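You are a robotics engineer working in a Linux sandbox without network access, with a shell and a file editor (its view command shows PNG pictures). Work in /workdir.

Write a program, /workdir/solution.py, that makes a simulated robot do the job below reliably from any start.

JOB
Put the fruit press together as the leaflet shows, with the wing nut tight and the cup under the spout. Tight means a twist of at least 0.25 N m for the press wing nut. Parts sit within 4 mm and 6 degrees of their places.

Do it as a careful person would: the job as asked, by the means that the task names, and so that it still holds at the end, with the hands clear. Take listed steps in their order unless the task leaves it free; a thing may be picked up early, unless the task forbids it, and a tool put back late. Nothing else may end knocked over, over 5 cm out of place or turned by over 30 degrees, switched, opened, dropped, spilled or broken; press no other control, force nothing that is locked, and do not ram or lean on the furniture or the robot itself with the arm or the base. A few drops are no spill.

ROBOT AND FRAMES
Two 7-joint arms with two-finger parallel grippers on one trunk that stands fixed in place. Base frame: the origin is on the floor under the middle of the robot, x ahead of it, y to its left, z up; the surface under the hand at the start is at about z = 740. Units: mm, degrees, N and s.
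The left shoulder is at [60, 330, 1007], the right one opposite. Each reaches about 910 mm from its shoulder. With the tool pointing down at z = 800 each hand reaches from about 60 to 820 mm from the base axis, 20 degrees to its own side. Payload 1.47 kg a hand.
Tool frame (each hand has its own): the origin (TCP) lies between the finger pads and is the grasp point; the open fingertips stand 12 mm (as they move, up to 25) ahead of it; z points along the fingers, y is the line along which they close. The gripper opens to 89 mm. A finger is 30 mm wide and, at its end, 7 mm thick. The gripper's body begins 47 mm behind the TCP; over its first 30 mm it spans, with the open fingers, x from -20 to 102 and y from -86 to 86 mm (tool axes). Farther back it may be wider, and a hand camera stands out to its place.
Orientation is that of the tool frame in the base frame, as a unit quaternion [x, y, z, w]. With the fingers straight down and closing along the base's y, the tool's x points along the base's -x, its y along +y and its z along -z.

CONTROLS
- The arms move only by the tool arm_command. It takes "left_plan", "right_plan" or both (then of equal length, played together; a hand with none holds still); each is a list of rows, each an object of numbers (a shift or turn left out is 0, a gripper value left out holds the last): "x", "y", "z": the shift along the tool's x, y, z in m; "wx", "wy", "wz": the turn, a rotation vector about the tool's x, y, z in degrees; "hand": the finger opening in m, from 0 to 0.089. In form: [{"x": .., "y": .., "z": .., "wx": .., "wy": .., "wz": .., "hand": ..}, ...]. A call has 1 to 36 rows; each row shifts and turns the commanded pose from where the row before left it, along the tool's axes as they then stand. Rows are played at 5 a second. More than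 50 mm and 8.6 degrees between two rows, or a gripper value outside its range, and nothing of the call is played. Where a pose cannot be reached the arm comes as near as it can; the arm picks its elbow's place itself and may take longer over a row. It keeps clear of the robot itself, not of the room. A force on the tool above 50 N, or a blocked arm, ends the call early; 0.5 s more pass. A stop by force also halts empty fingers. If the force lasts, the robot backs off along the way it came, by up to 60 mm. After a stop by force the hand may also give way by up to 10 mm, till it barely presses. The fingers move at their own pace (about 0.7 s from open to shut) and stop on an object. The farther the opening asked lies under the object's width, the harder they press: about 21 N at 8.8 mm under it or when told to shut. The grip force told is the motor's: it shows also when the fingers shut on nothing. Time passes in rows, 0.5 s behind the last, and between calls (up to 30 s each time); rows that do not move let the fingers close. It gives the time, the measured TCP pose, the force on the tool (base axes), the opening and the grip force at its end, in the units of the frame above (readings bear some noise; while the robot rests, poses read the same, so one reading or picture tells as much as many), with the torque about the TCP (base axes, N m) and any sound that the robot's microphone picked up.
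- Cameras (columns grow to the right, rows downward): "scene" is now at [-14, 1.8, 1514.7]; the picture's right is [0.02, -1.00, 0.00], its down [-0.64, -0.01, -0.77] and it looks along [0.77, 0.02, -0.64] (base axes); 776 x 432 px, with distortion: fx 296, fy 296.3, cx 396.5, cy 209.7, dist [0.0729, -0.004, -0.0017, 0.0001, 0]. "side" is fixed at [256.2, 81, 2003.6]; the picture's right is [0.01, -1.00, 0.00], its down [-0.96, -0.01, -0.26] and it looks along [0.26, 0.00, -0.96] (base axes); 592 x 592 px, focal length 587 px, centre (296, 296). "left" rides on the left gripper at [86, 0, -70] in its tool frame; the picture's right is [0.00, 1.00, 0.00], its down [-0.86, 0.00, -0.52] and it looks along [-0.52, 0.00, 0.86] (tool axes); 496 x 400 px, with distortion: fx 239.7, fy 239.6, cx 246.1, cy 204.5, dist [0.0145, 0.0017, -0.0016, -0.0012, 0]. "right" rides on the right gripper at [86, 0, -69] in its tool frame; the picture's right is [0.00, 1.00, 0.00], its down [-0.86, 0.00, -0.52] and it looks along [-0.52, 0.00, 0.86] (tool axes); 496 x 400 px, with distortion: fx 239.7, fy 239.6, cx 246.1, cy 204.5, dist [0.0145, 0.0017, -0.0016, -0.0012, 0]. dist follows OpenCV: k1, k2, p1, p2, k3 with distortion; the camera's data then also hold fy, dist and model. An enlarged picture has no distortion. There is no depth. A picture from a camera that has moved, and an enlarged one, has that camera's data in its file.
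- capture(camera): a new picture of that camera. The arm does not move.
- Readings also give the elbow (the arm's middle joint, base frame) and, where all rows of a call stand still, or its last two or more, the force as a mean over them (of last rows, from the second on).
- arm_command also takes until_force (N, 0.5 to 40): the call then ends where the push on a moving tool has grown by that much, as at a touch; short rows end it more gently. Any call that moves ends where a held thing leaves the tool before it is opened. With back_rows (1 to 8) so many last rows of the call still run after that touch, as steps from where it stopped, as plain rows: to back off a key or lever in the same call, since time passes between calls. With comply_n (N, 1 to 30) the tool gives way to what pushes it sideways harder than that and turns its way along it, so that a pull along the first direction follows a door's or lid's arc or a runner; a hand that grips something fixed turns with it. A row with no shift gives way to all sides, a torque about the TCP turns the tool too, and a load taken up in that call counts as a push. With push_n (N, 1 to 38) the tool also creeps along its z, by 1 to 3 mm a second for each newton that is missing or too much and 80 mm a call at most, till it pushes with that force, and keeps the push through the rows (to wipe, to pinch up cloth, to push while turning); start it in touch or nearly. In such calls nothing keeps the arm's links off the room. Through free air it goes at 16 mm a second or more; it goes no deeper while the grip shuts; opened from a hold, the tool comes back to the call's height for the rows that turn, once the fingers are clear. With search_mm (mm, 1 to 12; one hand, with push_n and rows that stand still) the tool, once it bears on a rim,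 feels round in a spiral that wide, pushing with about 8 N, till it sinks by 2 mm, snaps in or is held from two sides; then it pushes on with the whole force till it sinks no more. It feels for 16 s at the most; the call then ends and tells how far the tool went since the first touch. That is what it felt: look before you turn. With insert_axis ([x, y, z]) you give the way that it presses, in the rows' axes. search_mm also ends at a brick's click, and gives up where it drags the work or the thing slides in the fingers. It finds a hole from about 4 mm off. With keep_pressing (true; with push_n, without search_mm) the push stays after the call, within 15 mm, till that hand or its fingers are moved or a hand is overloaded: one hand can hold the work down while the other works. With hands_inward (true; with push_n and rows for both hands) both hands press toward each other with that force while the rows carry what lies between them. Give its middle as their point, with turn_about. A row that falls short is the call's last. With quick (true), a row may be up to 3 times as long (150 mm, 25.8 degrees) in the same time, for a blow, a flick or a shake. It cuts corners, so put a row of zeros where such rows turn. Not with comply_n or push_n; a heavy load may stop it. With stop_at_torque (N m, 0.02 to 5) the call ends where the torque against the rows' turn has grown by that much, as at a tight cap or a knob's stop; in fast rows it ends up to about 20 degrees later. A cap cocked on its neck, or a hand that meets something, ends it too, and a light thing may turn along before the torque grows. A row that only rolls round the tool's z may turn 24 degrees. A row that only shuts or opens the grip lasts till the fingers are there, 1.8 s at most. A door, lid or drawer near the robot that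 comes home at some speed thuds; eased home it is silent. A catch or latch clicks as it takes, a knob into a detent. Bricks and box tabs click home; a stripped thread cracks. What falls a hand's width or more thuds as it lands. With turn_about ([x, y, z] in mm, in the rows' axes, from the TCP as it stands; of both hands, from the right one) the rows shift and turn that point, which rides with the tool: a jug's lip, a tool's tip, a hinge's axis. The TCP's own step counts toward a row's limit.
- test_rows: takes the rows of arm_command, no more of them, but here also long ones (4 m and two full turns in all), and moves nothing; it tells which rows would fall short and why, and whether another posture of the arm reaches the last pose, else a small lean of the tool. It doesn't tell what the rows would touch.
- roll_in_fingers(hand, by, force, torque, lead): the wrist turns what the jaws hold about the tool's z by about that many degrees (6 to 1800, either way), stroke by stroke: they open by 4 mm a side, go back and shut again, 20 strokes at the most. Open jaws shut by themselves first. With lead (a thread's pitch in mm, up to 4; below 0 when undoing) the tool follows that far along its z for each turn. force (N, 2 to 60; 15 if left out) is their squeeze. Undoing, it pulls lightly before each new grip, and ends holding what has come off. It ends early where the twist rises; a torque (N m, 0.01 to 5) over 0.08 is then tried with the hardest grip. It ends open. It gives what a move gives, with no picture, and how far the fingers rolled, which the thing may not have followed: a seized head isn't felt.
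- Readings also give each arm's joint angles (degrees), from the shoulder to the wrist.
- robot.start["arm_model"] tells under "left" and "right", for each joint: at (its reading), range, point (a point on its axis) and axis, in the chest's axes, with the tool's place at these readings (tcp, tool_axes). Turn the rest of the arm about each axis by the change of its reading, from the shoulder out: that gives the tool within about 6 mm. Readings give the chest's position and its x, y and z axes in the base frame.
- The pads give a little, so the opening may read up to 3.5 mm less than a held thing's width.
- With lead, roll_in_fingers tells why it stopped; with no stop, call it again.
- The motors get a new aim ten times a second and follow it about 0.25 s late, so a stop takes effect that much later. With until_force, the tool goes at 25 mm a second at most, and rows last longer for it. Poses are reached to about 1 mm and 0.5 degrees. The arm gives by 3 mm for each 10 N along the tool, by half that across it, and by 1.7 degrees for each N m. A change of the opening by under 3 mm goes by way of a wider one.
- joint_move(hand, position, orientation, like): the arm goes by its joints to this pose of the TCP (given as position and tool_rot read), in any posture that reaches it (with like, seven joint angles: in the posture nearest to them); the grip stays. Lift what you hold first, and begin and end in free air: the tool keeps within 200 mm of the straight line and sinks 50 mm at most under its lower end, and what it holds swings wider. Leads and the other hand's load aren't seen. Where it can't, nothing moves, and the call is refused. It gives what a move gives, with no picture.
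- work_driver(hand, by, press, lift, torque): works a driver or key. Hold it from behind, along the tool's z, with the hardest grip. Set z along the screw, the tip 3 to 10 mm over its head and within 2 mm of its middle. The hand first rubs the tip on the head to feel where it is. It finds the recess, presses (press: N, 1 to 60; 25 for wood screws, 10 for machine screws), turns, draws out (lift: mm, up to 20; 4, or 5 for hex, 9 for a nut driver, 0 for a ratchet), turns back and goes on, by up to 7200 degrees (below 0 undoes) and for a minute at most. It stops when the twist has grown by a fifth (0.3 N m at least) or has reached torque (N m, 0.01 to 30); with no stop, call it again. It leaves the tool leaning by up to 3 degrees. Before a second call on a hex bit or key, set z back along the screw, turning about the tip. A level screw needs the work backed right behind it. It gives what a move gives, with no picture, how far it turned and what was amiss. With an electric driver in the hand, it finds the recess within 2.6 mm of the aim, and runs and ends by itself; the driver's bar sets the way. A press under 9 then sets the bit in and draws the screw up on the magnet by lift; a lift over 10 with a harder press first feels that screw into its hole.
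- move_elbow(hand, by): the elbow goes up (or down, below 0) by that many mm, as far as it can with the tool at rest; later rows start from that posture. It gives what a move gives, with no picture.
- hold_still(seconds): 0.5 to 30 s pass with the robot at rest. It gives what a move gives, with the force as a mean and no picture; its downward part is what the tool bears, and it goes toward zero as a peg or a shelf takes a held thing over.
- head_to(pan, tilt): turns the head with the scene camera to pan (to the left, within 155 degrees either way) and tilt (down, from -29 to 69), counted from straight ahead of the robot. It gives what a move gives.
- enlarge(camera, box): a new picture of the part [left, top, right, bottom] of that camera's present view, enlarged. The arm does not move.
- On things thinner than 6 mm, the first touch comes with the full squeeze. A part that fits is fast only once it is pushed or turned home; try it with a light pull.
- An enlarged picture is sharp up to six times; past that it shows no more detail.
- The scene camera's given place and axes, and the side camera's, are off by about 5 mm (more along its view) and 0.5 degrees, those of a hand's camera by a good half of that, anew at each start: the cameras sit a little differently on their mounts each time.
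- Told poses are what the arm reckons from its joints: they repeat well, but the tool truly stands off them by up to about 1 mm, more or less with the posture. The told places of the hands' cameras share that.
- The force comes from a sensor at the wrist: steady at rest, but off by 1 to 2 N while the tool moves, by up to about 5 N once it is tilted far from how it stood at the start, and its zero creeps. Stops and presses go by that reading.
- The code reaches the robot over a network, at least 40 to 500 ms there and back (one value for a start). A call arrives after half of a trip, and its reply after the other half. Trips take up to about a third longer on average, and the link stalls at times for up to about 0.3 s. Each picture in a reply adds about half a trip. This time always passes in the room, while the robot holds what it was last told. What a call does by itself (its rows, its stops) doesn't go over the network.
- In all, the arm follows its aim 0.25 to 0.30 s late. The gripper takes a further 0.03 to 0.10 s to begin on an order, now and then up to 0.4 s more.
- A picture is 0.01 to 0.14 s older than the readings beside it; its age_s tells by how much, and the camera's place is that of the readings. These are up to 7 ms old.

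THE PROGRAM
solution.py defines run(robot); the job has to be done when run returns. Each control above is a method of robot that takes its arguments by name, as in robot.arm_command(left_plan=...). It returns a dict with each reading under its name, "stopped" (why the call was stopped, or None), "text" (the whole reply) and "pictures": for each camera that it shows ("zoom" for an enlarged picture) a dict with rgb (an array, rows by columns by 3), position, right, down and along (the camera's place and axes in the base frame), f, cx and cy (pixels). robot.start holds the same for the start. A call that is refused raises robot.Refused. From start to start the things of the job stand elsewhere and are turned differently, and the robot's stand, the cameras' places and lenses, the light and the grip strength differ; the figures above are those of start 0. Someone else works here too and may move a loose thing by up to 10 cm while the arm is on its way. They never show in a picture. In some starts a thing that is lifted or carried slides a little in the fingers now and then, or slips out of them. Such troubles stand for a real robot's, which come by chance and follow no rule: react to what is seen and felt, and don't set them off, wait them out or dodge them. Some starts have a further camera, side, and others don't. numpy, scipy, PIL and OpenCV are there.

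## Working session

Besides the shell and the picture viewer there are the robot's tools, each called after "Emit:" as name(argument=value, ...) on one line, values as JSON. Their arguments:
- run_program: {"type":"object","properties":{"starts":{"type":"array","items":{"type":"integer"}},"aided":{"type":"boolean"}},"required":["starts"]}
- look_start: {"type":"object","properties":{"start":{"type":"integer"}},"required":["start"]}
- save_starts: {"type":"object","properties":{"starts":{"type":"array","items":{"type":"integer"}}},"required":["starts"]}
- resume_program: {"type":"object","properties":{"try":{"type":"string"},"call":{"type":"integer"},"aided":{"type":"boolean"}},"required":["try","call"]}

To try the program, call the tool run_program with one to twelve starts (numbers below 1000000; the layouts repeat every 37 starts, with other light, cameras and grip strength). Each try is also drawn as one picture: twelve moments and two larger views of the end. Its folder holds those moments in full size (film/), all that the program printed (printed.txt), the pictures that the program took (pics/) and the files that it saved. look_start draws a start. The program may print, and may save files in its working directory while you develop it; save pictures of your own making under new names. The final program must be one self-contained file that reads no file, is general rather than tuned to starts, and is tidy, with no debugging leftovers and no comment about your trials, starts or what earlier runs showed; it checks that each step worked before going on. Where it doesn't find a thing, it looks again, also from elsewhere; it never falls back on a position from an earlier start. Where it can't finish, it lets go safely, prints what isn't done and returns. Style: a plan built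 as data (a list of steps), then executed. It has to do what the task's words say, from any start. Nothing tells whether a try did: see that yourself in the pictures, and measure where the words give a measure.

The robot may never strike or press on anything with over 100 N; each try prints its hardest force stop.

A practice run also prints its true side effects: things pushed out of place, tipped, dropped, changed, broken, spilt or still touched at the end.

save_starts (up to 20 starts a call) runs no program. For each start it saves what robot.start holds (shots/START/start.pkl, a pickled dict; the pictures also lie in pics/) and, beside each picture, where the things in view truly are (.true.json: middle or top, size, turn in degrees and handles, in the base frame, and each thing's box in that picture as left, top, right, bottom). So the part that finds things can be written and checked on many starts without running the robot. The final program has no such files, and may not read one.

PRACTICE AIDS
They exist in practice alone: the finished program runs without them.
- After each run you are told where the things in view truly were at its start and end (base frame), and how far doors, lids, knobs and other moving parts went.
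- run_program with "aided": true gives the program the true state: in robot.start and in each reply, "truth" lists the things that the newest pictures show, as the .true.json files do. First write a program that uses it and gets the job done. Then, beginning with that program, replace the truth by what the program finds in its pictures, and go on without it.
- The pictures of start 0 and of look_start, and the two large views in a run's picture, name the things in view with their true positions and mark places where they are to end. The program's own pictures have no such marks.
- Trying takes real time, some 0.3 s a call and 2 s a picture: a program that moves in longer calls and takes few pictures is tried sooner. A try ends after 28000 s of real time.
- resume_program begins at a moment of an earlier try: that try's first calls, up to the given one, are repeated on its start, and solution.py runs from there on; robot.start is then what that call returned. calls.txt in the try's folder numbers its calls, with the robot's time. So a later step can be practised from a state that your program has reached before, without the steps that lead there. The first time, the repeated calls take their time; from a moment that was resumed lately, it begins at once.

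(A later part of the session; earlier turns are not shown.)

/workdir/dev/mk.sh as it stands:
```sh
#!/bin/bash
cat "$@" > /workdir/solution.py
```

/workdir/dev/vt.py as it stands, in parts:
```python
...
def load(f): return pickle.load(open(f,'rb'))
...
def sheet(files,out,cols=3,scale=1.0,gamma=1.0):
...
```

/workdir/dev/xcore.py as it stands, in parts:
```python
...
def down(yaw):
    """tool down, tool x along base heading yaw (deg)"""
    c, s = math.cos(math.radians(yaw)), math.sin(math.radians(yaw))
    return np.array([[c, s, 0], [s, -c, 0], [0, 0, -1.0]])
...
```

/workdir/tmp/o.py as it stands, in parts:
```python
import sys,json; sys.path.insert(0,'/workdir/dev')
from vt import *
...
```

View /workdir/tmp/s.png

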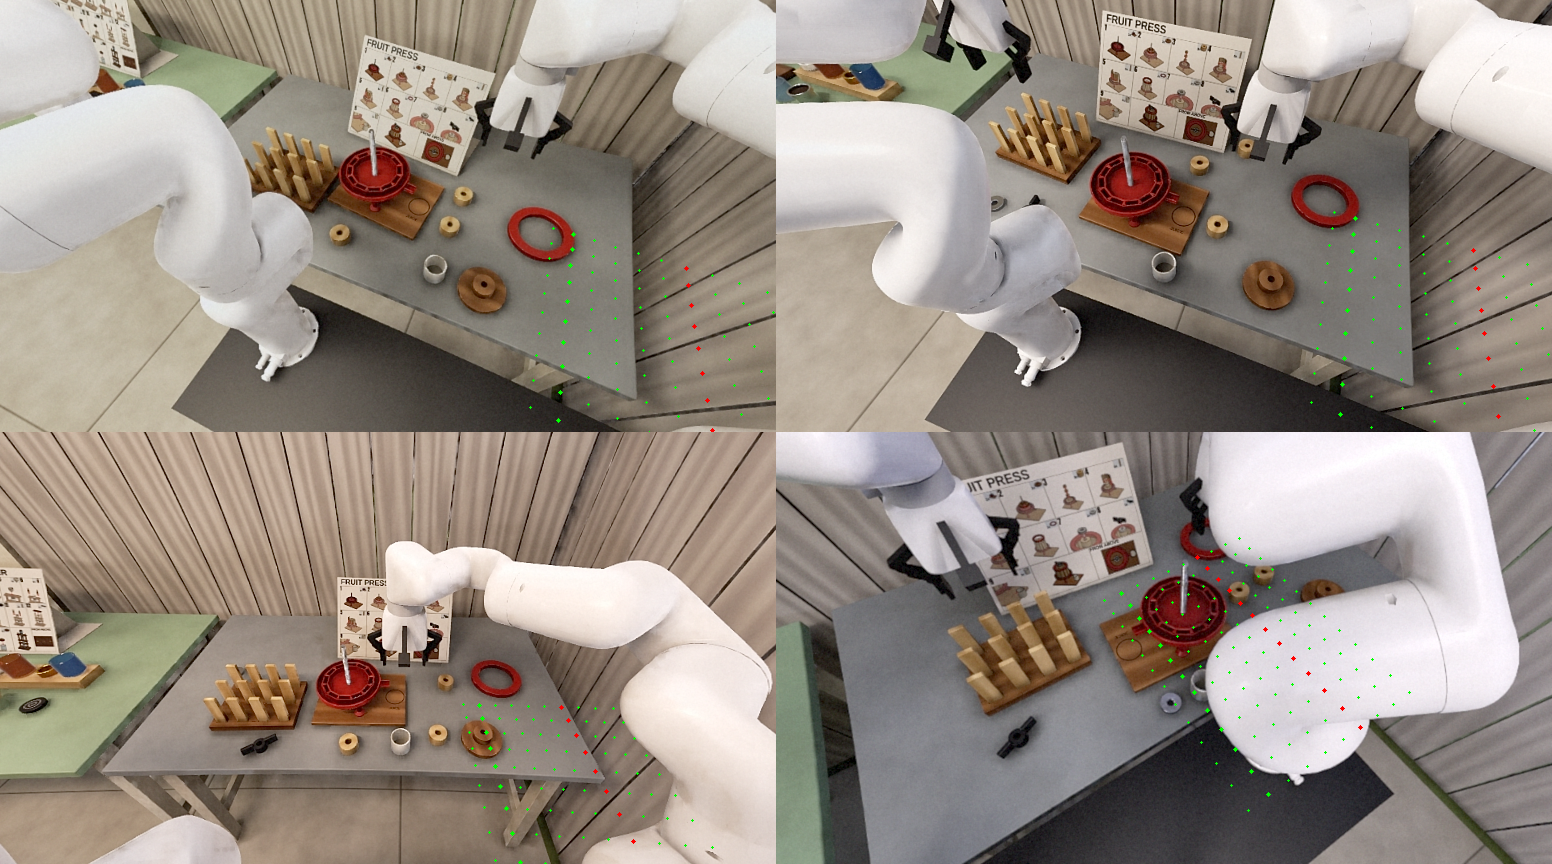

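```bash
mkdir -p /workdir/src; cd /workdir/src; cat > a_head.py <<'EOF'
"""Puts the fruit press together in the order of its leaflet.

Lengths are in mm and angles in degrees, in the robot's base frame. A pose is an array
[x, y, z, yaw, lean, roll]: yaw is the heading of the tool's x (the camera's side), lean tips the
hand's body toward that side, and roll turns it about its x. With both zero the tool points down.
"""
import itertools
import math
from dataclasses import dataclass, field

import cv2
import numpy as np
from scipy.optimize import least_squares, linear_sum_assignment
from scipy.spatial.transform import Rotation

TABLE = 740.0
BOARD_TOP = 754.0
TRAY_FLOOR = 810.0
POCKET_TOP = 835.0
POCKET_RADIUS = 70.0
SPINDLE_TOP = 975.0
RACK_TOP = 861.0
UP = np.array([0.0, 0.0, 1.0])


class Trouble(Exception):
    """An action did not have the result that it should have."""


# ---------------------------------------------------------------------------- geometry

def wrap(angle, period=360.0):
    return (angle + period / 2) % period - period / 2


def heading(angle):
    angle = np.radians(angle)
    return np.stack([np.cos(angle), np.sin(angle), np.zeros_like(angle)], -1)


def bearing(vector):
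    return np.degrees(np.arctan2(vector[..., 1], vector[..., 0]))


def length(vector):
    return np.linalg.norm(vector, axis=-1)


def unit(vector):
    return vector / np.maximum(length(vector), 1e-9)[..., None]


def dot(a, b):
    return (a * b).sum(-1)


def square_to(vector, axis):
    return unit(vector - dot(vector, axis)[..., None] * axis)


def at(place, z):
    return np.array([place[0], place[1], z], float)


def pose_of(position, yaw=0.0, lean=0.0):
    return np.array([*position, yaw, lean, 0.0], float)


def moved(pose, shift):
    return pose + np.r_[shift, 0.0, 0.0, 0.0]


def axes_of(pose):
    """The tool's axes, as columns, for one pose or for many."""
    return Rotation.from_euler("ZYX", pose[..., 3:] + [0, 0, 180], degrees=True).as_matrix()


def between(start, end, step, turn):
    """Poses along a straight move, its start left out."""
    change = end - start
    count = max(1, math.ceil(max(length(change[:3]) / step, np.abs(change[3:]).sum() / turn)))
    return start + np.arange(1, count + 1)[:, None] / count * change

EOF
cat > b_room.py <<'EOF'

# ---------------------------------------------------------------------------- shapes and room

def loft(*sections, spacing=18.0):
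    """Points on a solid with rectangular sections (z, x from, x to, y from, y to)."""
    points = []
    for first, last in itertools.pairwise(np.array(sections, float)):
        layers = math.ceil(abs(last[0] - first[0]) / spacing) + 1
        for z, x0, x1, y0, y1 in np.linspace(first, last, layers):
            xs = np.linspace(x0, x1, math.ceil(abs(x1 - x0) / spacing) + 1)
            ys = np.linspace(y0, y1, math.ceil(abs(y1 - y0) / spacing) + 1)
            points += [(x, y, z) for x in xs for y in ys if x in (x0, x1) or y in (y0, y1)]
    return np.array(points)


HAND_BODY = np.vstack([
    loft((-48, -19, 27, -50, 50), (-100, -30, 33, -50, 50), (-192, -37, 37, -46, 46), spacing=26),
    loft((-83, -56, -32, -16, 16), (-122, -56, -32, -16, 16)),
    loft((-68, 88, 98, -14, 14), (-84, 76, 110, -14, 14), (-100, 84, 102, -14, 14)),
    [(x, 0, -48) for x in (-8, 4, 16)] + [(50, 0, -112), (66, 0, -101)],
])


def fingertip(opening):
    """How far the fingertips stand ahead of the TCP."""
    return math.sqrt(55 ** 2 - (opening / 2 - 8.6) ** 2) - 29.7


def hand_points(opening):
    gap, tip = opening / 2, fingertip(opening)
    finger = np.vstack([
        loft((tip, -16, 16, gap, gap + 7), (tip - 10, -16, 16, gap, gap + 14),
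             (tip - 46, -16, 16, gap, gap + 18)),
        loft((tip - 46, -7, 7, gap + 18, gap + 20), (-36 - gap * 0.76, -7, 7, 50, 53 + gap * 0.74)),
    ])
    return np.vstack([HAND_BODY, finger, finger * [1, -1, 1]])


@dataclass
class Prism:
    """An upright obstacle: a rectangle of these half sides, grown by a radius."""
    place: np.ndarray
    top: float
    radius: float = 0.0
    half: tuple = (0.0, 0.0)
    yaw: float = 0.0

    def distance(self, points):
        x, y = points[..., 0] - self.place[0], points[..., 1] - self.place[1]
        cos, sin, _ = heading(self.yaw)
        along = np.maximum(np.abs(x * cos + y * sin) - self.half[0], 0)
        across = np.maximum(np.abs(y * cos - x * sin) - self.half[1], 0)
        beside, above = np.hypot(along, across) - self.radius, points[..., 2] - self.top
        return np.where(above > 0, np.hypot(np.maximum(beside, 0), above), np.maximum(beside, above))


@dataclass
class Leaflet:
    """The leaflet, which leans back from its foot line; yaw is the way that it leans."""
    place: np.ndarray
    yaw: float
    half_width: float = 230.0
    top: float = 1005.0

    def distance(self, points):
        offset = points - at(self.place, TABLE)
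        ahead = offset @ (0.5 * UP - 0.866 * heading(self.yaw))
        beside = np.abs(offset @ heading(self.yaw + 90)) - self.half_width
        return np.maximum(np.maximum(ahead, beside), points[..., 2] - self.top)


@dataclass
class Room:
    """What the arms have to keep clear of, by name."""
    things: dict = field(default_factory=dict)
    wall: float = -math.inf

    def clearance(self, points, radii, ignore=()):
        """The least gap for each set of balls (points: poses by balls by 3)."""
        gap = points[..., 1] - self.wall
        if "table" not in ignore:
            gap = np.minimum(gap, points[..., 2] - TABLE)
        gap = gap - radii
        low = (points[..., 2] - radii).min(0)
        for name, solids in self.things.items():
            for solid in solids if name not in ignore else ():
                near = low < solid.top + 40
                gap[:, near] = np.minimum(gap[:, near], solid.distance(points[:, near]) - radii[near])
        return np.minimum(gap.min(-1), 40.0)

EOF
cat > c_view.py <<'EOF'

# ---------------------------------------------------------------------------- pictures

class View:
    """A picture with the camera that took it."""

    def __init__(self, picture, mount=None):
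        self.rgb = np.ascontiguousarray(picture["rgb"])
        self.focal = np.array([picture["f"], picture.get("fy", picture["f"])])
        self.centre = np.array([picture["cx"], picture["cy"]])
        self.distortion = picture.get("dist")
        axes = np.array([picture["right"], picture["down"], picture["along"]], float).T
        self.told = np.array(picture["position"], float), Rotation.from_matrix(axes).as_matrix()
        self.remount(np.zeros(6) if mount is None else mount)

    def remount(self, mount):
        """Corrects the told camera by a shift and a turn along its own axes."""
        eye, axes = self.told
        self.eye = eye + axes @ mount[:3]
        self.axes = axes @ Rotation.from_rotvec(mount[3:], degrees=True).as_matrix()

    def project(self, points):
        local = (points - self.eye) @ self.axes
        depth = np.maximum(local[..., 2], 1e-3)
        x, y = np.clip(local[..., 0] / depth, -3, 3), np.clip(local[..., 1] / depth, -3, 3)
        if self.distortion is not None:
            k1, k2, p1, p2 = self.distortion[:4]
            r2 = x * x + y * y
            gain = 1 + k1 * r2 + k2 * r2 * r2
            x, y = (x * gain + 2 * p1 * x * y + p2 * (r2 + 2 * x * x),
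                    y * gain + p1 * (r2 + 2 * y * y) + 2 * p2 * x * y)
        return np.stack([x, y], -1) * self.focal + self.centre

    def shows(self, points, border=2):
        pixels = self.project(points)
        size = np.array(self.rgb.shape[1::-1])
        return ((pixels >= border) & (pixels <= size - 1 - border)).all(-1)

    def colours(self, points):
        """Logarithmic colours at a grid of points."""
        pixels = self.project(points).astype(np.float32)
        image = np.log(self.rgb.astype(np.float32) + 12)
        return cv2.remap(image, pixels[..., 0], pixels[..., 1], cv2.INTER_LINEAR,
                         borderMode=cv2.BORDER_REPLICATE)

    def box_round(self, points):
        """A box for enlarge that holds these points."""
        size = np.array(self.rgb.shape[1::-1], float)
        pixels = np.clip(self.project(points), 0, size)
        half = size * np.clip(((pixels.max(0) - pixels.min(0)) / size).max(), 1 / 6, 1) / 2
        middle = np.clip((pixels.max(0) + pixels.min(0)) / 2, half, size - half)
        return [int(round(edge)) for edge in (*(middle - half), *(middle + half))]

EOF
cat > d_arm.py <<'EOF'

# ---------------------------------------------------------------------------- the robot

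class Link:
    """Calls the robot and keeps its newest readings."""

    def __init__(self, robot):
        self.robot = robot
        self.readings = robot.start

    def call(self, control, **arguments):
        try:
            reply = getattr(self.robot, control)(**arguments)
        except self.robot.Refused as refusal:
            raise Trouble(f"{control} was refused: {refusal}") from refusal
        if "left_position" in reply:
            self.readings = reply
        return reply

    def picture(self, camera, box=None):
        if box is None:
            return self.call("capture", camera=camera)["pictures"][camera]
        return self.call("enlarge", camera=camera, box=box)["pictures"]["zoom"]


class Arm:
    UPPER, FORE, WRIST, HAND = 297.7, 351.2, 76.0, 247.0
    STRETCH = 640.0
    ROLL_RANGE = 163.0
    BALL_RADII = np.array([50.0, 50, 58, 58, 52, 52, 55, 65])

    def __init__(self, link, room, side):
        self.link, self.room, self.side = link, room, side
        start = link.robot.start
        self.shoulder = np.add(start["chest position"], start["arm_model"][side]["point"][1])
        self.other = None
        self.load = np.zeros((0, 3))
        self.opening = 89.0
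        self.mount = np.zeros(6)
        self.aim = np.zeros(6)
        self.aim = self.pose
        last_joint = self.reading("joint angles")[6] * (1 if side == "left" else -1)
        self.aim[3] += 360 * round((last_joint - self.posture(self.aim[None])[1][0]) / 360)
        self.lens = View(start["pictures"][side])
        self.eye = (self.lens.eye - self.aim[:3]) @ axes_of(self.aim)
        self.eye_axes = axes_of(self.aim).T @ self.lens.axes

    def reading(self, name):
        return np.array(self.link.readings[f"{self.side}_{name}"], float)

    @property
    def pose(self):
        """The measured pose, with its yaw counted like that of the commanded one."""
        angles = Rotation.from_quat(self.reading("tool_rot")).as_euler("ZYX", degrees=True)
        angles = self.aim[3:] + wrap(angles - [0, 0, 180] - self.aim[3:])
        return np.r_[self.reading("position"), angles]

    @property
    def width(self):
        return float(self.reading("grip_width"))

    # ---- what the arm can do

    def posture(self, poses):
        """With the elbow up: the stretch, the wrist's roll and bend, and balls along the links."""
        axes = axes_of(poses)
        tool = axes[..., 2]
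        hub = poses[:, :3] - self.HAND * tool
        inward = square_to(self.shoulder - hub, tool)
        for _ in range(3):
            wrist = hub + self.WRIST * inward
            stretch = length(wrist - self.shoulder)
            along = unit(wrist - self.shoulder)
            above = square_to(UP, along)
            span = np.clip(stretch, 100, self.STRETCH)[:, None]
            ahead = (self.UPPER ** 2 - self.FORE ** 2 + span ** 2) / (2 * span)
            elbow = self.shoulder + ahead * along + np.sqrt(self.UPPER ** 2 - ahead ** 2) * above
            hinge, chord = np.cross(above, along), unit(wrist - elbow)
            forearm = 0.975 * chord + 0.221 * np.cross(hinge, chord)
            inward = -square_to(forearm, tool)
        nominal = poses[:, 3] - bearing(poses[:, :3] - self.shoulder)
        roll = np.degrees(np.arctan2(-dot(inward, axes[..., 1]), -dot(inward, axes[..., 0])))
        bend = np.degrees(np.arccos(dot(forearm, tool)))
        across = 45 * np.cross(tool, inward)
        balls = [hub + 30 * tool, hub - 20 * tool, wrist + across, wrist - across,
                 *(wrist - back * forearm for back in (80, 160, 240)), elbow]
        return stretch, nominal + wrap(roll - nominal), bend, np.stack(balls, 1)

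    def ease(self, poses):
        """How far the poses lie inside the arm's limits (about in mm); below 0 is outside."""
        stretch, roll, bend, _ = self.posture(poses)
        return np.min([self.STRETCH - stretch, stretch - 215, 2 * (self.ROLL_RANGE - np.abs(roll)),
                       2 * (bend - 20), 2 * (150 - bend)], axis=0)

    def unwound(self, poses):
        """The same poses with their yaw in the turn that the wrist can take."""
        poses = np.array(poses, float, ndmin=2)
        poses[:, 3] -= 360 * np.round(self.posture(poses)[1] / 360)
        return poses

    def body(self, poses, opening, load):
        """The hand, its load and the links as points with radii."""
        points = np.vstack([hand_points(opening), load])
        hand = poses[:, None, :3] + points @ axes_of(poses).transpose(0, 2, 1)
        return np.hstack([hand, self.posture(poses)[3]]), np.r_[np.zeros(len(points)), self.BALL_RADII]

    def clearance(self, poses, opening=None, load=None, ignore=()):
        points, radii = self.body(poses, self.opening if opening is None else opening,
                                  self.load if load is None else load)
        gap = self.room.clearance(points, radii, ignore)
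        other = self.other.aim[None]
        hand = other[0, :3] - np.outer([30, 110], axes_of(other)[0, :, 2])
        for ball, radius in zip([*hand, *self.other.posture(other)[3][0]], [100, 100, *self.BALL_RADII]):
            gap = np.minimum(gap, (length(points[:, ::4] - ball) - radius - 20).min(1))
        return gap

    def route(self, goal, margin=14.0):
        """Via poses of the shortest of a family of clear ways to the goal, the goal included."""
        ends = np.array([self.aim, goal])
        least_ease = min(0.0, self.ease(ends).min() - 1)
        end_gaps = self.clearance(ends)

        def clear(start, end):
            poses = between(start, end, 14, 6)
            if self.ease(poses).min() < least_ease:
                return False
            away = length(poses[:, None, :3] - ends[:, :3]) + 2 * length(poses[:, None, 3:] - ends[:, 3:])
            needed = np.minimum(margin, (end_gaps - 1 + 0.15 * away).min(1))
            return all((self.clearance(poses[k::3]) >= needed[k::3]).all()
                       for k in range(min(3, len(poses))))

        def exits(end):
            back = bearing(self.shoulder - end[:3])
            shifts = [rise * UP + pull * heading(back) + side * heading(back + 90)
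                      for rise in (0, 50, 110, 180, 260, 340) for pull in (-90, 0, 70, 170)
                      for side in (0, -130, 130)]
            poses = np.array([moved(end, shift) for shift in shifts])
            return list(poses[self.ease(poses) >= least_ease])

        def cost(*poses):
            changes = np.diff(poses, axis=0)
            return np.hypot(length(changes[:, :3]), length(changes[:, 3:])).sum()

        if clear(self.aim, goal):
            return [goal]
        firsts = [pose for pose in exits(self.aim) if clear(self.aim, pose)]
        lasts = [pose for pose in exits(goal) if clear(pose, goal)]
        pairs = sorted(itertools.product(firsts, lasts), key=lambda pair: cost(self.aim, *pair, goal))
        for first, last in pairs:
            if clear(first, last):
                return [first, last, goal]
        raise Trouble(f"the {self.side} hand has no clear way to {goal.round()}")

    # ---- moving

    def rows(self, poses, start=None):
        poses = np.array([self.aim if start is None else start, *poses])
        axes = axes_of(poses)
        shifts = np.einsum("ni,nij->nj", np.diff(poses[:, :3], axis=0), axes[:-1]) / 1000
        turns = Rotation.from_matrix(axes[:-1].transpose(0, 2, 1) @ axes[1:]).as_rotvec(degrees=True)
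        return [dict(zip(("x", "y", "z", "wx", "wy", "wz"), map(float, (*shift, *turn))))
                for shift, turn in zip(shifts, turns)]

    def play(self, poses, **options):
        """Plays the poses and tells why the arm stopped early, if it did."""
        for first in range(0, len(poses), 36):
            part = poses[first:first + 36]
            plan = {f"{self.side}_plan": self.rows(part)}
            stopped = self.link.call("arm_command", **plan, **options)["stopped"]
            start, self.aim = self.aim, part[-1].copy()
            if stopped:
                self.aim = self.nearest_on([start, *part])
                return stopped
        return None

    def nearest_on(self, poses):
        """The pose on this way that lies nearest to the measured one."""
        fine = np.vstack([poses[0], *(between(a, b, 0.2, 0.2) for a, b in itertools.pairwise(poses))])
        offset = fine - self.pose
        offset[:, 3] = wrap(offset[:, 3])
        return fine[np.argmin(length(offset))]

    def move(self, *goals, step=40.0, turn=8.0):
        """Straight moves through free air."""
        poses = np.vstack([between(a, b, step, turn) for a, b in itertools.pairwise([self.aim, *goals])])
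        stopped = self.play(poses)
        offset = self.pose - self.aim
        if stopped or length(offset[:3]) > 4:
            self.aim = self.pose
            raise Trouble(f"the {self.side} hand did not arrive: {stopped or 'it fell short'}")
        self.aim += 0.4 * offset

    def travel(self, goal):
        self.move(*self.route(goal))

    def feel(self, goal, force, step=5.0, **options):
        """A slow straight move that ends at a touch; tells whether it did."""
        return bool(self.play(between(self.aim, goal, step, 4), until_force=force, **options))

    def grip(self, opening):
        self.link.call("arm_command", **{f"{self.side}_plan": [{"hand": opening / 1000}]})
        self.opening = max(opening, self.width)

    # ---- looking

    def lens_at(self, pose):
        """The hand's camera as it would stand at this pose."""
        axes = axes_of(pose)
        self.lens.told = pose[:3] + axes @ self.eye, axes @ self.eye_axes
        self.lens.remount(self.mount)
        return self.lens

    def look(self, points=None):
        """A picture from the hand, enlarged round the points if there are any."""
        box = None if points is None else self.lens_at(self.pose).box_round(points)
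        return View(self.link.picture(self.side, box), self.mount)

EOF
cd ..; cat > dev/log.py <<'EOF'

# ======== dev only
import pickle as _pk, time as _tm
_pics = [0]
_call = Link.call
def _logged(self, control, **a):
    r = _call(self, control, **a)
    Link.n = getattr(Link, "n", 0) + 1
    for k, p in r.get("pictures", {}).items():
        q = dict(p); q["cam"] = a.get("camera"); q["readings"] = {k: v for k, v in self.readings.items() if k not in ("pictures", "text", "truth", "arm_model")}
        _pk.dump(q, open("p%03d.pkl" % Link.n, "wb"))
    if control == "arm_command":
        h = "left" if "left_plan" in a else "right"
        e = Rotation.from_quat(r[h + "_tool_rot"]).as_euler("ZYX", degrees=True); e[2] = wrap(e[2] - 180)
        extra = [l for l in r["text"].split("\n") if not l.startswith(("left", "right", "time_s", "chest", "head", "stopped in"))]
        print("  #%d t%.0f %s n%d %s p%s e%s F%s M%s w%s q%s %s %s" % (Link.n, r["time_s"], h[0], len(a[h + "_plan"]), {k: v for k, v in a.items() if "plan" not in k} or "", r[h + "_position"], e.round(1), r[h + "_force"], r[h + "_moment"], r[h + "_grip_width"], np.round(r[h + "_joint angles"]).astype(int).tolist(), (r["stopped"] or "")[:110], extra or ""))
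    else:
        print("  #%d %s %s" % (Link.n, control, {k: v for k, v in a.items() if "plan" not in k}))
    return r
Link.call = _logged
np.set_printoptions(suppress=True, linewidth=200)
EOF
cat > dev/e.py <<'EOF'
def run(robot):
    link, room = Link(robot), Room()
    L, R = Arm(link, room, "left"), Arm(link, room, "right"); L.other, R.other = R, L
    b = [t for t in robot.start["truth"] if "base" in t["name"]][0]
    S = at(b["centre"], 0) - 37.5 * heading(b["yaw"])
    room.things["press"] = [Prism(S, 975, 7), Prism(S, 835, 100)]
    for a in (L, R):
        print(a.side, a.aim, a.posture(a.aim[None])[:3], a.reading("joint angles"))
        a.move(moved(a.aim, [0, 0, 40]), pose_of([330, a.shoulder[1], 1200], 0, -15))
    for a in (L, R): a.look()
    r = link.call("head_to", pan=float(bearing(S - [0, 50, 0])), tilt=55); print(r["pictures"].keys())
    v = View(link.picture("scene"))
    for y0, y1 in ((-600, 0), (0, 600)):
        pts = np.array([[S[0] + x, S[1] + y, 740] for x in (-280, 300) for y in (y0, y1)])
        link.picture("scene", v.box_round(pts))
EOF
dev/mk.sh src/[a-d]_*.py dev/log.py dev/e.py
```

```text
(no output)
```

Emit:
run_program(starts=[1,2,4,7], aided=true)

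```text
start 1: the program ran to its end; ended at 14 s after 8 calls; force stops 0; side effects: none; picture: runs/007_start1/film.png
truly, at the start (base frame, mm): fruit press base middle [460.0, -128.0, 857.0], turned -90.0 degrees; press slat middle [406.0, 264.0, 803.0], turned -78.0 degrees; press slat middle [418.0, 206.0, 803.0], turned -78.0 degrees; press slat middle [431.0, 147.0, 803.0], turned -78.0 degrees; press slat middle [443.0, 88.0, 803.0], turned -78.0 degrees; press slat middle [471.0, 278.0, 803.0], turned -78.0 degrees; press slat middle [483.0, 219.0, 803.0], turned -78.0 degrees; press slat middle [495.0, 161.0, 803.0], turned -78.0 degrees; press slat middle [508.0, 102.0, 803.0], turned -78.0 degrees; press slat middle [535.0, 292.0, 803.0], turned -78.0 degrees; press slat middle [548.0, 233.0, 803.0], turned -78.0 degrees; press slat middle [560.0, 174.0, 803.0], turned -78.0 degrees; press slat middle [572.0, 116.0, 803.0], turned -78.0 degrees; pressing plate middle [275.0, -552.0, 760.0], turned -68.0 degrees; spacer block middle [310.0, -121.0, 755.0], turned 178.0 degrees; spacer block middle [468.0, -339.0, 755.0], turned -25.0 degrees
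truly, at the end (base frame, mm): fruit press base middle [460.0, -128.0, 857.0], turned -90.0 degrees; press slat middle [406.0, 264.0, 803.0], turned -78.0 degrees; press slat middle [418.0, 206.0, 803.0], turned -78.0 degrees; press slat middle [431.0, 147.0, 803.0], turned -78.0 degrees; press slat middle [443.0, 88.0, 803.0], turned -78.0 degrees; press slat middle [471.0, 278.0, 803.0], turned -78.0 degrees; press slat middle [483.0, 219.0, 803.0], turned -78.0 degrees; press slat middle [495.0, 161.0, 803.0], turned -78.0 degrees; press slat middle [508.0, 102.0, 803.0], turned -78.0 degrees; press slat middle [535.0, 292.0, 803.0], turned -78.0 degrees; press slat middle [548.0, 233.0, 803.0], turned -78.0 degrees; press slat middle [560.0, 174.0, 803.0], turned -78.0 degrees; press slat middle [572.0, 116.0, 803.0], turned -78.0 degrees; pressing plate middle [275.0, -552.0, 760.0], turned -68.0 degrees; spacer block middle [310.0, -121.0, 755.0], turned 178.0 degrees; spacer block middle [468.0, -339.0, 755.0], turned -25.0 degrees
left [ 444.1  130.4 1045.4 -180.     0.     0. ] (array([457.0228011]), array([-152.54717205]), array([75.23548949])) [  52.7   -9.9  -23.2  113.8   -4.    75.3 -149.1]
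  #1 t6 l n26  p[330.2, 329.8, 1200.2] e[ -0.1 -15.2   0.1] F[0.1, 0.4, 0.0] M[-0.07, 0.02, -0.03] w88.8 q[5, -46, -2, 120, -3, 91, 3]  
right [ 426.1        -181.6        1063.2         179.88540836    0.11459141   -0.00011459] (array([439.76650299]), array([157.79076032]), array([78.28965266])) [  82.9  -27.6  -48.4  117.2  -20.5   82.4 -139.1]
  #2 t12 r n26  p[329.8, -330.3, 1200.6] e[  0.  -14.9   0. ] F[0.2, 0.3, 0.4] M[-0.05, 0.03, -0.01] w88.8 q[21, -47, -9, 119, -10, 93, 12]  
  #3 capture {'camera': 'left'}
  #4 capture {'camera': 'right'}
  #5 head_to {'pan': -16.984494189859184, 'tilt': 55}
dict_keys([])
  #6 capture {'camera': 'scene'}
  #7 enlarge {'camera': 'scene', 'box': [309, 121, 644, 308]}
  #8 enlarge {'camera': 'scene', 'box': [38, 153, 481, 400]}

start 2: the program ran to its end; ended at 13 s after 8 calls; force stops 0; side effects: none; picture: runs/007_start2/film.png
truly, at the start (base frame, mm): fruit press base middle [399.0, 249.0, 857.0], turned -90.0 degrees; press slat middle [369.0, 625.0, 803.0], turned -90.0 degrees; press slat middle [369.0, 565.0, 803.0], turned -90.0 degrees; press slat middle [369.0, 505.0, 803.0], turned -90.0 degrees; press slat middle [369.0, 445.0, 803.0], turned -90.0 degrees; press slat middle [435.0, 625.0, 803.0], turned -90.0 degrees; press slat middle [435.0, 565.0, 803.0], turned -90.0 degrees; press slat middle [435.0, 505.0, 803.0], turned -90.0 degrees; press slat middle [435.0, 445.0, 803.0], turned -90.0 degrees; press slat middle [501.0, 625.0, 803.0], turned -90.0 degrees; press slat middle [501.0, 565.0, 803.0], turned -90.0 degrees; press slat middle [501.0, 505.0, 803.0], turned -90.0 degrees; press slat middle [501.0, 445.0, 803.0], turned -90.0 degrees; pressing plate middle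 [347.0, -143.0, 760.0], turned 0.0 degrees; spacer block middle [310.0, 23.0, 755.0], turned -139.0 degrees; spacer block middle [582.0, 167.0, 755.0], turned -143.0 degrees
truly, at the end (base frame, mm): fruit press base middle [399.0, 249.0, 857.0], turned -90.0 degrees; press slat middle [369.0, 625.0, 803.0], turned -90.0 degrees; press slat middle [369.0, 565.0, 803.0], turned -90.0 degrees; press slat middle [369.0, 505.0, 803.0], turned -90.0 degrees; press slat middle [369.0, 445.0, 803.0], turned -90.0 degrees; press slat middle [435.0, 625.0, 803.0], turned -90.0 degrees; press slat middle [435.0, 565.0, 803.0], turned -90.0 degrees; press slat middle [435.0, 505.0, 803.0], turned -90.0 degrees; press slat middle [435.0, 445.0, 803.0], turned -90.0 degrees; press slat middle [501.0, 625.0, 803.0], turned -90.0 degrees; press slat middle [501.0, 565.0, 803.0], turned -90.0 degrees; press slat middle [501.0, 505.0, 803.0], turned -90.0 degrees; press slat middle [501.0, 445.0, 803.0], turned -90.0 degrees; pressing plate middle [347.0, -143.0, 760.0], turned 0.0 degrees; spacer block middle [310.0, 23.0, 755.0], turned -139.0 degrees; spacer block middle [582.0, 167.0, 755.0], turned -143.0 degrees
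left [ 433.4  472.1 1042.3  180.     0.     0. ] (array([429.37339068]), array([159.16532509]), array([74.92586486])) [-72.7 -22.6  43.6 120.   15.7  77.3 145.1]
  #1 t6 l n26  p[329.8, 330.5, 1200.6] e[ -0.1 -15.1   0. ] F[0.1, 0.2, 0.3] M[-0.04, 0.03, -0.02] w88.8 q[-15, -47, 7, 120, 7, 92, -8]  
right [ 462.6   13.6 1030.1  180.     0.     0. ] (array([527.66056934]), array([139.52081593]), array([75.68246052])) [  29.    10.2   12.8   94.4   -2.3   75.7 -137.9]
  #2 t12 r n26  p[329.7, -329.4, 1200.6] e[ -0.1 -15.1   0. ] F[-0.4, -0.4, -0.4] M[0.07, -0.06, 0.01] w88.8 q[-10, -46, 5, 120, 5, 92, -6]  
  #3 capture {'camera': 'left'}
  #4 capture {'camera': 'right'}
  #5 head_to {'pan': 30.656571898041083, 'tilt': 55}
dict_keys([])
  #6 capture {'camera': 'scene'}
  #7 enlarge {'camera': 'scene', 'box': [247, 149, 754, 432]}
  #8 enlarge {'camera': 'scene', 'box': [113, 89, 498, 303]}

start 4: the program ran to its end; ended at 13 s after 8 calls; force stops 0; side effects: none; picture: runs/007_start4/film.png
truly, at the start (base frame, mm): fruit press base middle [396.0, -292.0, 857.0], turned 86.0 degrees; press slat middle [441.0, 115.0, 803.0], turned -89.0 degrees; press slat middle [442.0, 55.0, 803.0], turned -89.0 degrees; press slat middle [442.0, -5.0, 803.0], turned -89.0 degrees; press slat middle [443.0, -65.0, 803.0], turned -89.0 degrees; press slat middle [507.0, 116.0, 803.0], turned -89.0 degrees; press slat middle [508.0, 56.0, 803.0], turned -89.0 degrees; press slat middle [508.0, -4.0, 803.0], turned -89.0 degrees; press slat middle [509.0, -64.0, 803.0], turned -89.0 degrees; press slat middle [573.0, 116.0, 803.0], turned -89.0 degrees; press slat middle [574.0, 56.0, 803.0], turned -89.0 degrees; press slat middle [574.0, -4.0, 803.0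], turned -89.0 degrees; press slat middle [575.0, -64.0, 803.0], turned -89.0 degrees; pressing plate middle [281.0, -694.0, 760.0], turned 141.0 degrees; spacer block middle [406.0, -513.0, 755.0], turned -47.0 degrees; spacer block middle [421.0, -607.0, 755.0], turned -68.0 degrees
truly, at the end (base frame, mm): fruit press base middle [396.0, -292.0, 857.0], turned 86.0 degrees; press slat middle [441.0, 115.0, 803.0], turned -89.0 degrees; press slat middle [442.0, 55.0, 803.0], turned -89.0 degrees; press slat middle [442.0, -5.0, 803.0], turned -89.0 degrees; press slat middle [443.0, -65.0, 803.0], turned -89.0 degrees; press slat middle [507.0, 116.0, 803.0], turned -89.0 degrees; press slat middle [508.0, 56.0, 803.0], turned -89.0 degrees; press slat middle [508.0, -4.0, 803.0], turned -89.0 degrees; press slat middle [509.0, -64.0, 803.0], turned -89.0 degrees; press slat middle [573.0, 116.0, 803.0], turned -89.0 degrees; press slat middle [574.0, 56.0, 803.0], turned -89.0 degrees; press slat middle [574.0, -4.0, 803.0], turned -89.0 degrees; press slat middle [575.0, -64.0, 803.0], turned -89.0 degrees; pressing plate middle [281.0, -694.0, 760.0], turned 141.0 degrees; spacer block middle [406.0, -513.0, 755.0], turned -47.0 degrees; spacer block middle [421.0, -607.0, 755.0], turned -68.0 degrees
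left [ 462.6   11.5 1057.1 -180.     0.     0. ] (array([528.72419378]), array([-141.66095829]), array([79.2361671])) [  31.3    6.8    7.6   94.1   -0.9   79.2 -141. ]
  #1 t6 l n26  p[329.9, 329.7, 1200.0] e[  0.  -15.1   0. ] F[-0.2, -0.1, -0.3] M[0.01, -0.04, 0.01] w88.8 q[-8, -46, 4, 120, 4, 92, -5]  
right [ 387.6        -398.7        1055.8        -179.99988541    0.11459141    0.11459164] (array([392.52562057]), array([-168.25393678]), array([79.19575728])) [-64.1 -38.8  37.9 127.9  22.7  84.8 145. ]
  #2 t12 r n26  p[329.7, -330.3, 1200.3] e[  0.2 -15.2  -0. ] F[0.3, -0.2, 0.1] M[0.05, 0.05, 0.0] w88.8 q[-8, -46, 4, 120, 4, 91, -5]  
  #3 capture {'camera': 'left'}
  #4 capture {'camera': 'right'}
  #5 head_to {'pan': -43.963954138700736, 'tilt': 55}
dict_keys([])
  #6 capture {'camera': 'scene'}
  #7 enlarge {'camera': 'scene', 'box': [230, 65, 637, 291]}
  #8 enlarge {'camera': 'scene', 'box': [0, 152, 503, 432]}

start 7: the program ran to its end; ended at 17 s after 8 calls; force stops 0; side effects: none; picture: runs/007_start7/film.png
truly, at the start (base frame, mm): fruit press base middle [628.0, -120.0, 857.0], turned -180.0 degrees; press slat middle [565.0, 228.0, 803.0], turned -93.0 degrees; press slat middle [563.0, 168.0, 803.0], turned -93.0 degrees; press slat middle [560.0, 108.0, 803.0], turned -93.0 degrees; press slat middle [557.0, 48.0, 803.0], turned -93.0 degrees; press slat middle [631.0, 225.0, 803.0], turned -93.0 degrees; press slat middle [628.0, 165.0, 803.0], turned -93.0 degrees; press slat middle [625.0, 105.0, 803.0], turned -93.0 degrees; press slat middle [622.0, 45.0, 803.0], turned -93.0 degrees; press slat middle [697.0, 222.0, 803.0], turned -93.0 degrees; press slat middle [694.0, 162.0, 803.0], turned -93.0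 degrees; press slat middle [691.0, 102.0, 803.0], turned -93.0 degrees; press slat middle [688.0, 42.0, 803.0], turned -93.0 degrees; pressing plate middle [539.0, -566.0, 760.0], turned 108.0 degrees; spacer block middle [522.0, -444.0, 755.0], turned 68.0 degrees; spacer block middle [548.0, -286.0, 755.0], turned -130.0 degrees
truly, at the end (base frame, mm): fruit press base middle [628.0, -120.0, 857.0], turned -180.0 degrees; press slat middle [565.0, 228.0, 803.0], turned -93.0 degrees; press slat middle [563.0, 168.0, 803.0], turned -93.0 degrees; press slat middle [560.0, 108.0, 803.0], turned -93.0 degrees; press slat middle [557.0, 48.0, 803.0], turned -93.0 degrees; press slat middle [631.0, 225.0, 803.0], turned -93.0 degrees; press slat middle [628.0, 165.0, 803.0], turned -93.0 degrees; press slat middle [625.0, 105.0, 803.0], turned -93.0 degrees; press slat middle [622.0, 45.0, 803.0], turned -93.0 degrees; press slat middle [697.0, 222.0, 803.0], turned -93.0 degrees; press slat middle [694.0, 162.0, 803.0], turned -93.0 degrees; press slat middle [691.0, 102.0, 803.0], turned -93.0 degrees; press slat middle [688.0, 42.0, 803.0], turned -93.0 degrees; pressing plate middle [539.0, -566.0, 760.0], turned 108.0 degrees; spacer block middle [522.0, -444.0, 755.0], turned 68.0 degrees; spacer block middle [548.0, -286.0, 755.0], turned -130.0 degrees
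left [ 414.5         207.2        1031.6        -180.11459141   -0.00011459   -0.11459141] (array([404.35070106]), array([-160.91018551]), array([73.77545259])) [  38.1  -21.   -16.1  126.3   -6.1   74.1 -155.4]
  #1 t6 l n26  p[329.8, 329.7, 1200.5] e[  0.1 -15.1  -0.3] F[-0.5, -0.3, -0.4] M[0.05, -0.07, 0.01] w88.8 q[-9, -46, 4, 120, 5, 92, -5]  
right [ 414.9 -204.9 1029.4  180.     0.     0. ] (array([403.56673478]), array([160.58276896]), array([73.33832158])) [  79.5  -32.5  -47.9  125.3  -24.    78.9 -138.5]
  #2 t12 r n26  p[330.3, -330.4, 1200.2] e[  0.  -15.2  -0.1] F[0.3, 0.1, -0.4] M[0.0, 0.02, -0.02] w88.8 q[18, -47, -8, 120, -9, 92, 10]  
  #3 capture {'camera': 'left'}
  #4 capture {'camera': 'right'}
  #5 head_to {'pan': -14.329598532668827, 'tilt': 55}
dict_keys([])
  #6 capture {'camera': 'scene'}
  #7 enlarge {'camera': 'scene', 'box': [330, 72, 635, 242]}
  #8 enlarge {'camera': 'scene', 'box': [79, 99, 444, 302]}
```

```bash
cd /workdir; ls runs
```

```text
002_start0
003_start19
004_start19
005_start19
006_start19
007_start1
007_start2
007_start4
007_start7
```

```bash
cd /workdir
python3 - <<'EOF'
s=open('/workdir/dev/log.py').read()
s=s.replace("_pics = [0]","_logf = open('log.txt', 'w', buffering=1)\ndef log(*a): print(*a, file=_logf)").replace('print("  #','log("  #')
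open('/workdir/dev/log.py','w').write(s)
import sys; sys.path.insert(0,'/workdir/dev')
from vt import *
ims=[]
for st in (2,4):
    for n in (3,4,6,8):
        p=load(f'/workdir/runs/007_start{st}/p00{n}.pkl'); im=p['rgb'][:,:,::-1]
        ims.append(cv2.resize(im,(400,int(400*im.shape[0]/im.shape[1])),interpolation=cv2.INTER_AREA))
sheet(ims,'/workdir/tmp/s.png',4)
EOF
```

```text
(no output)
```

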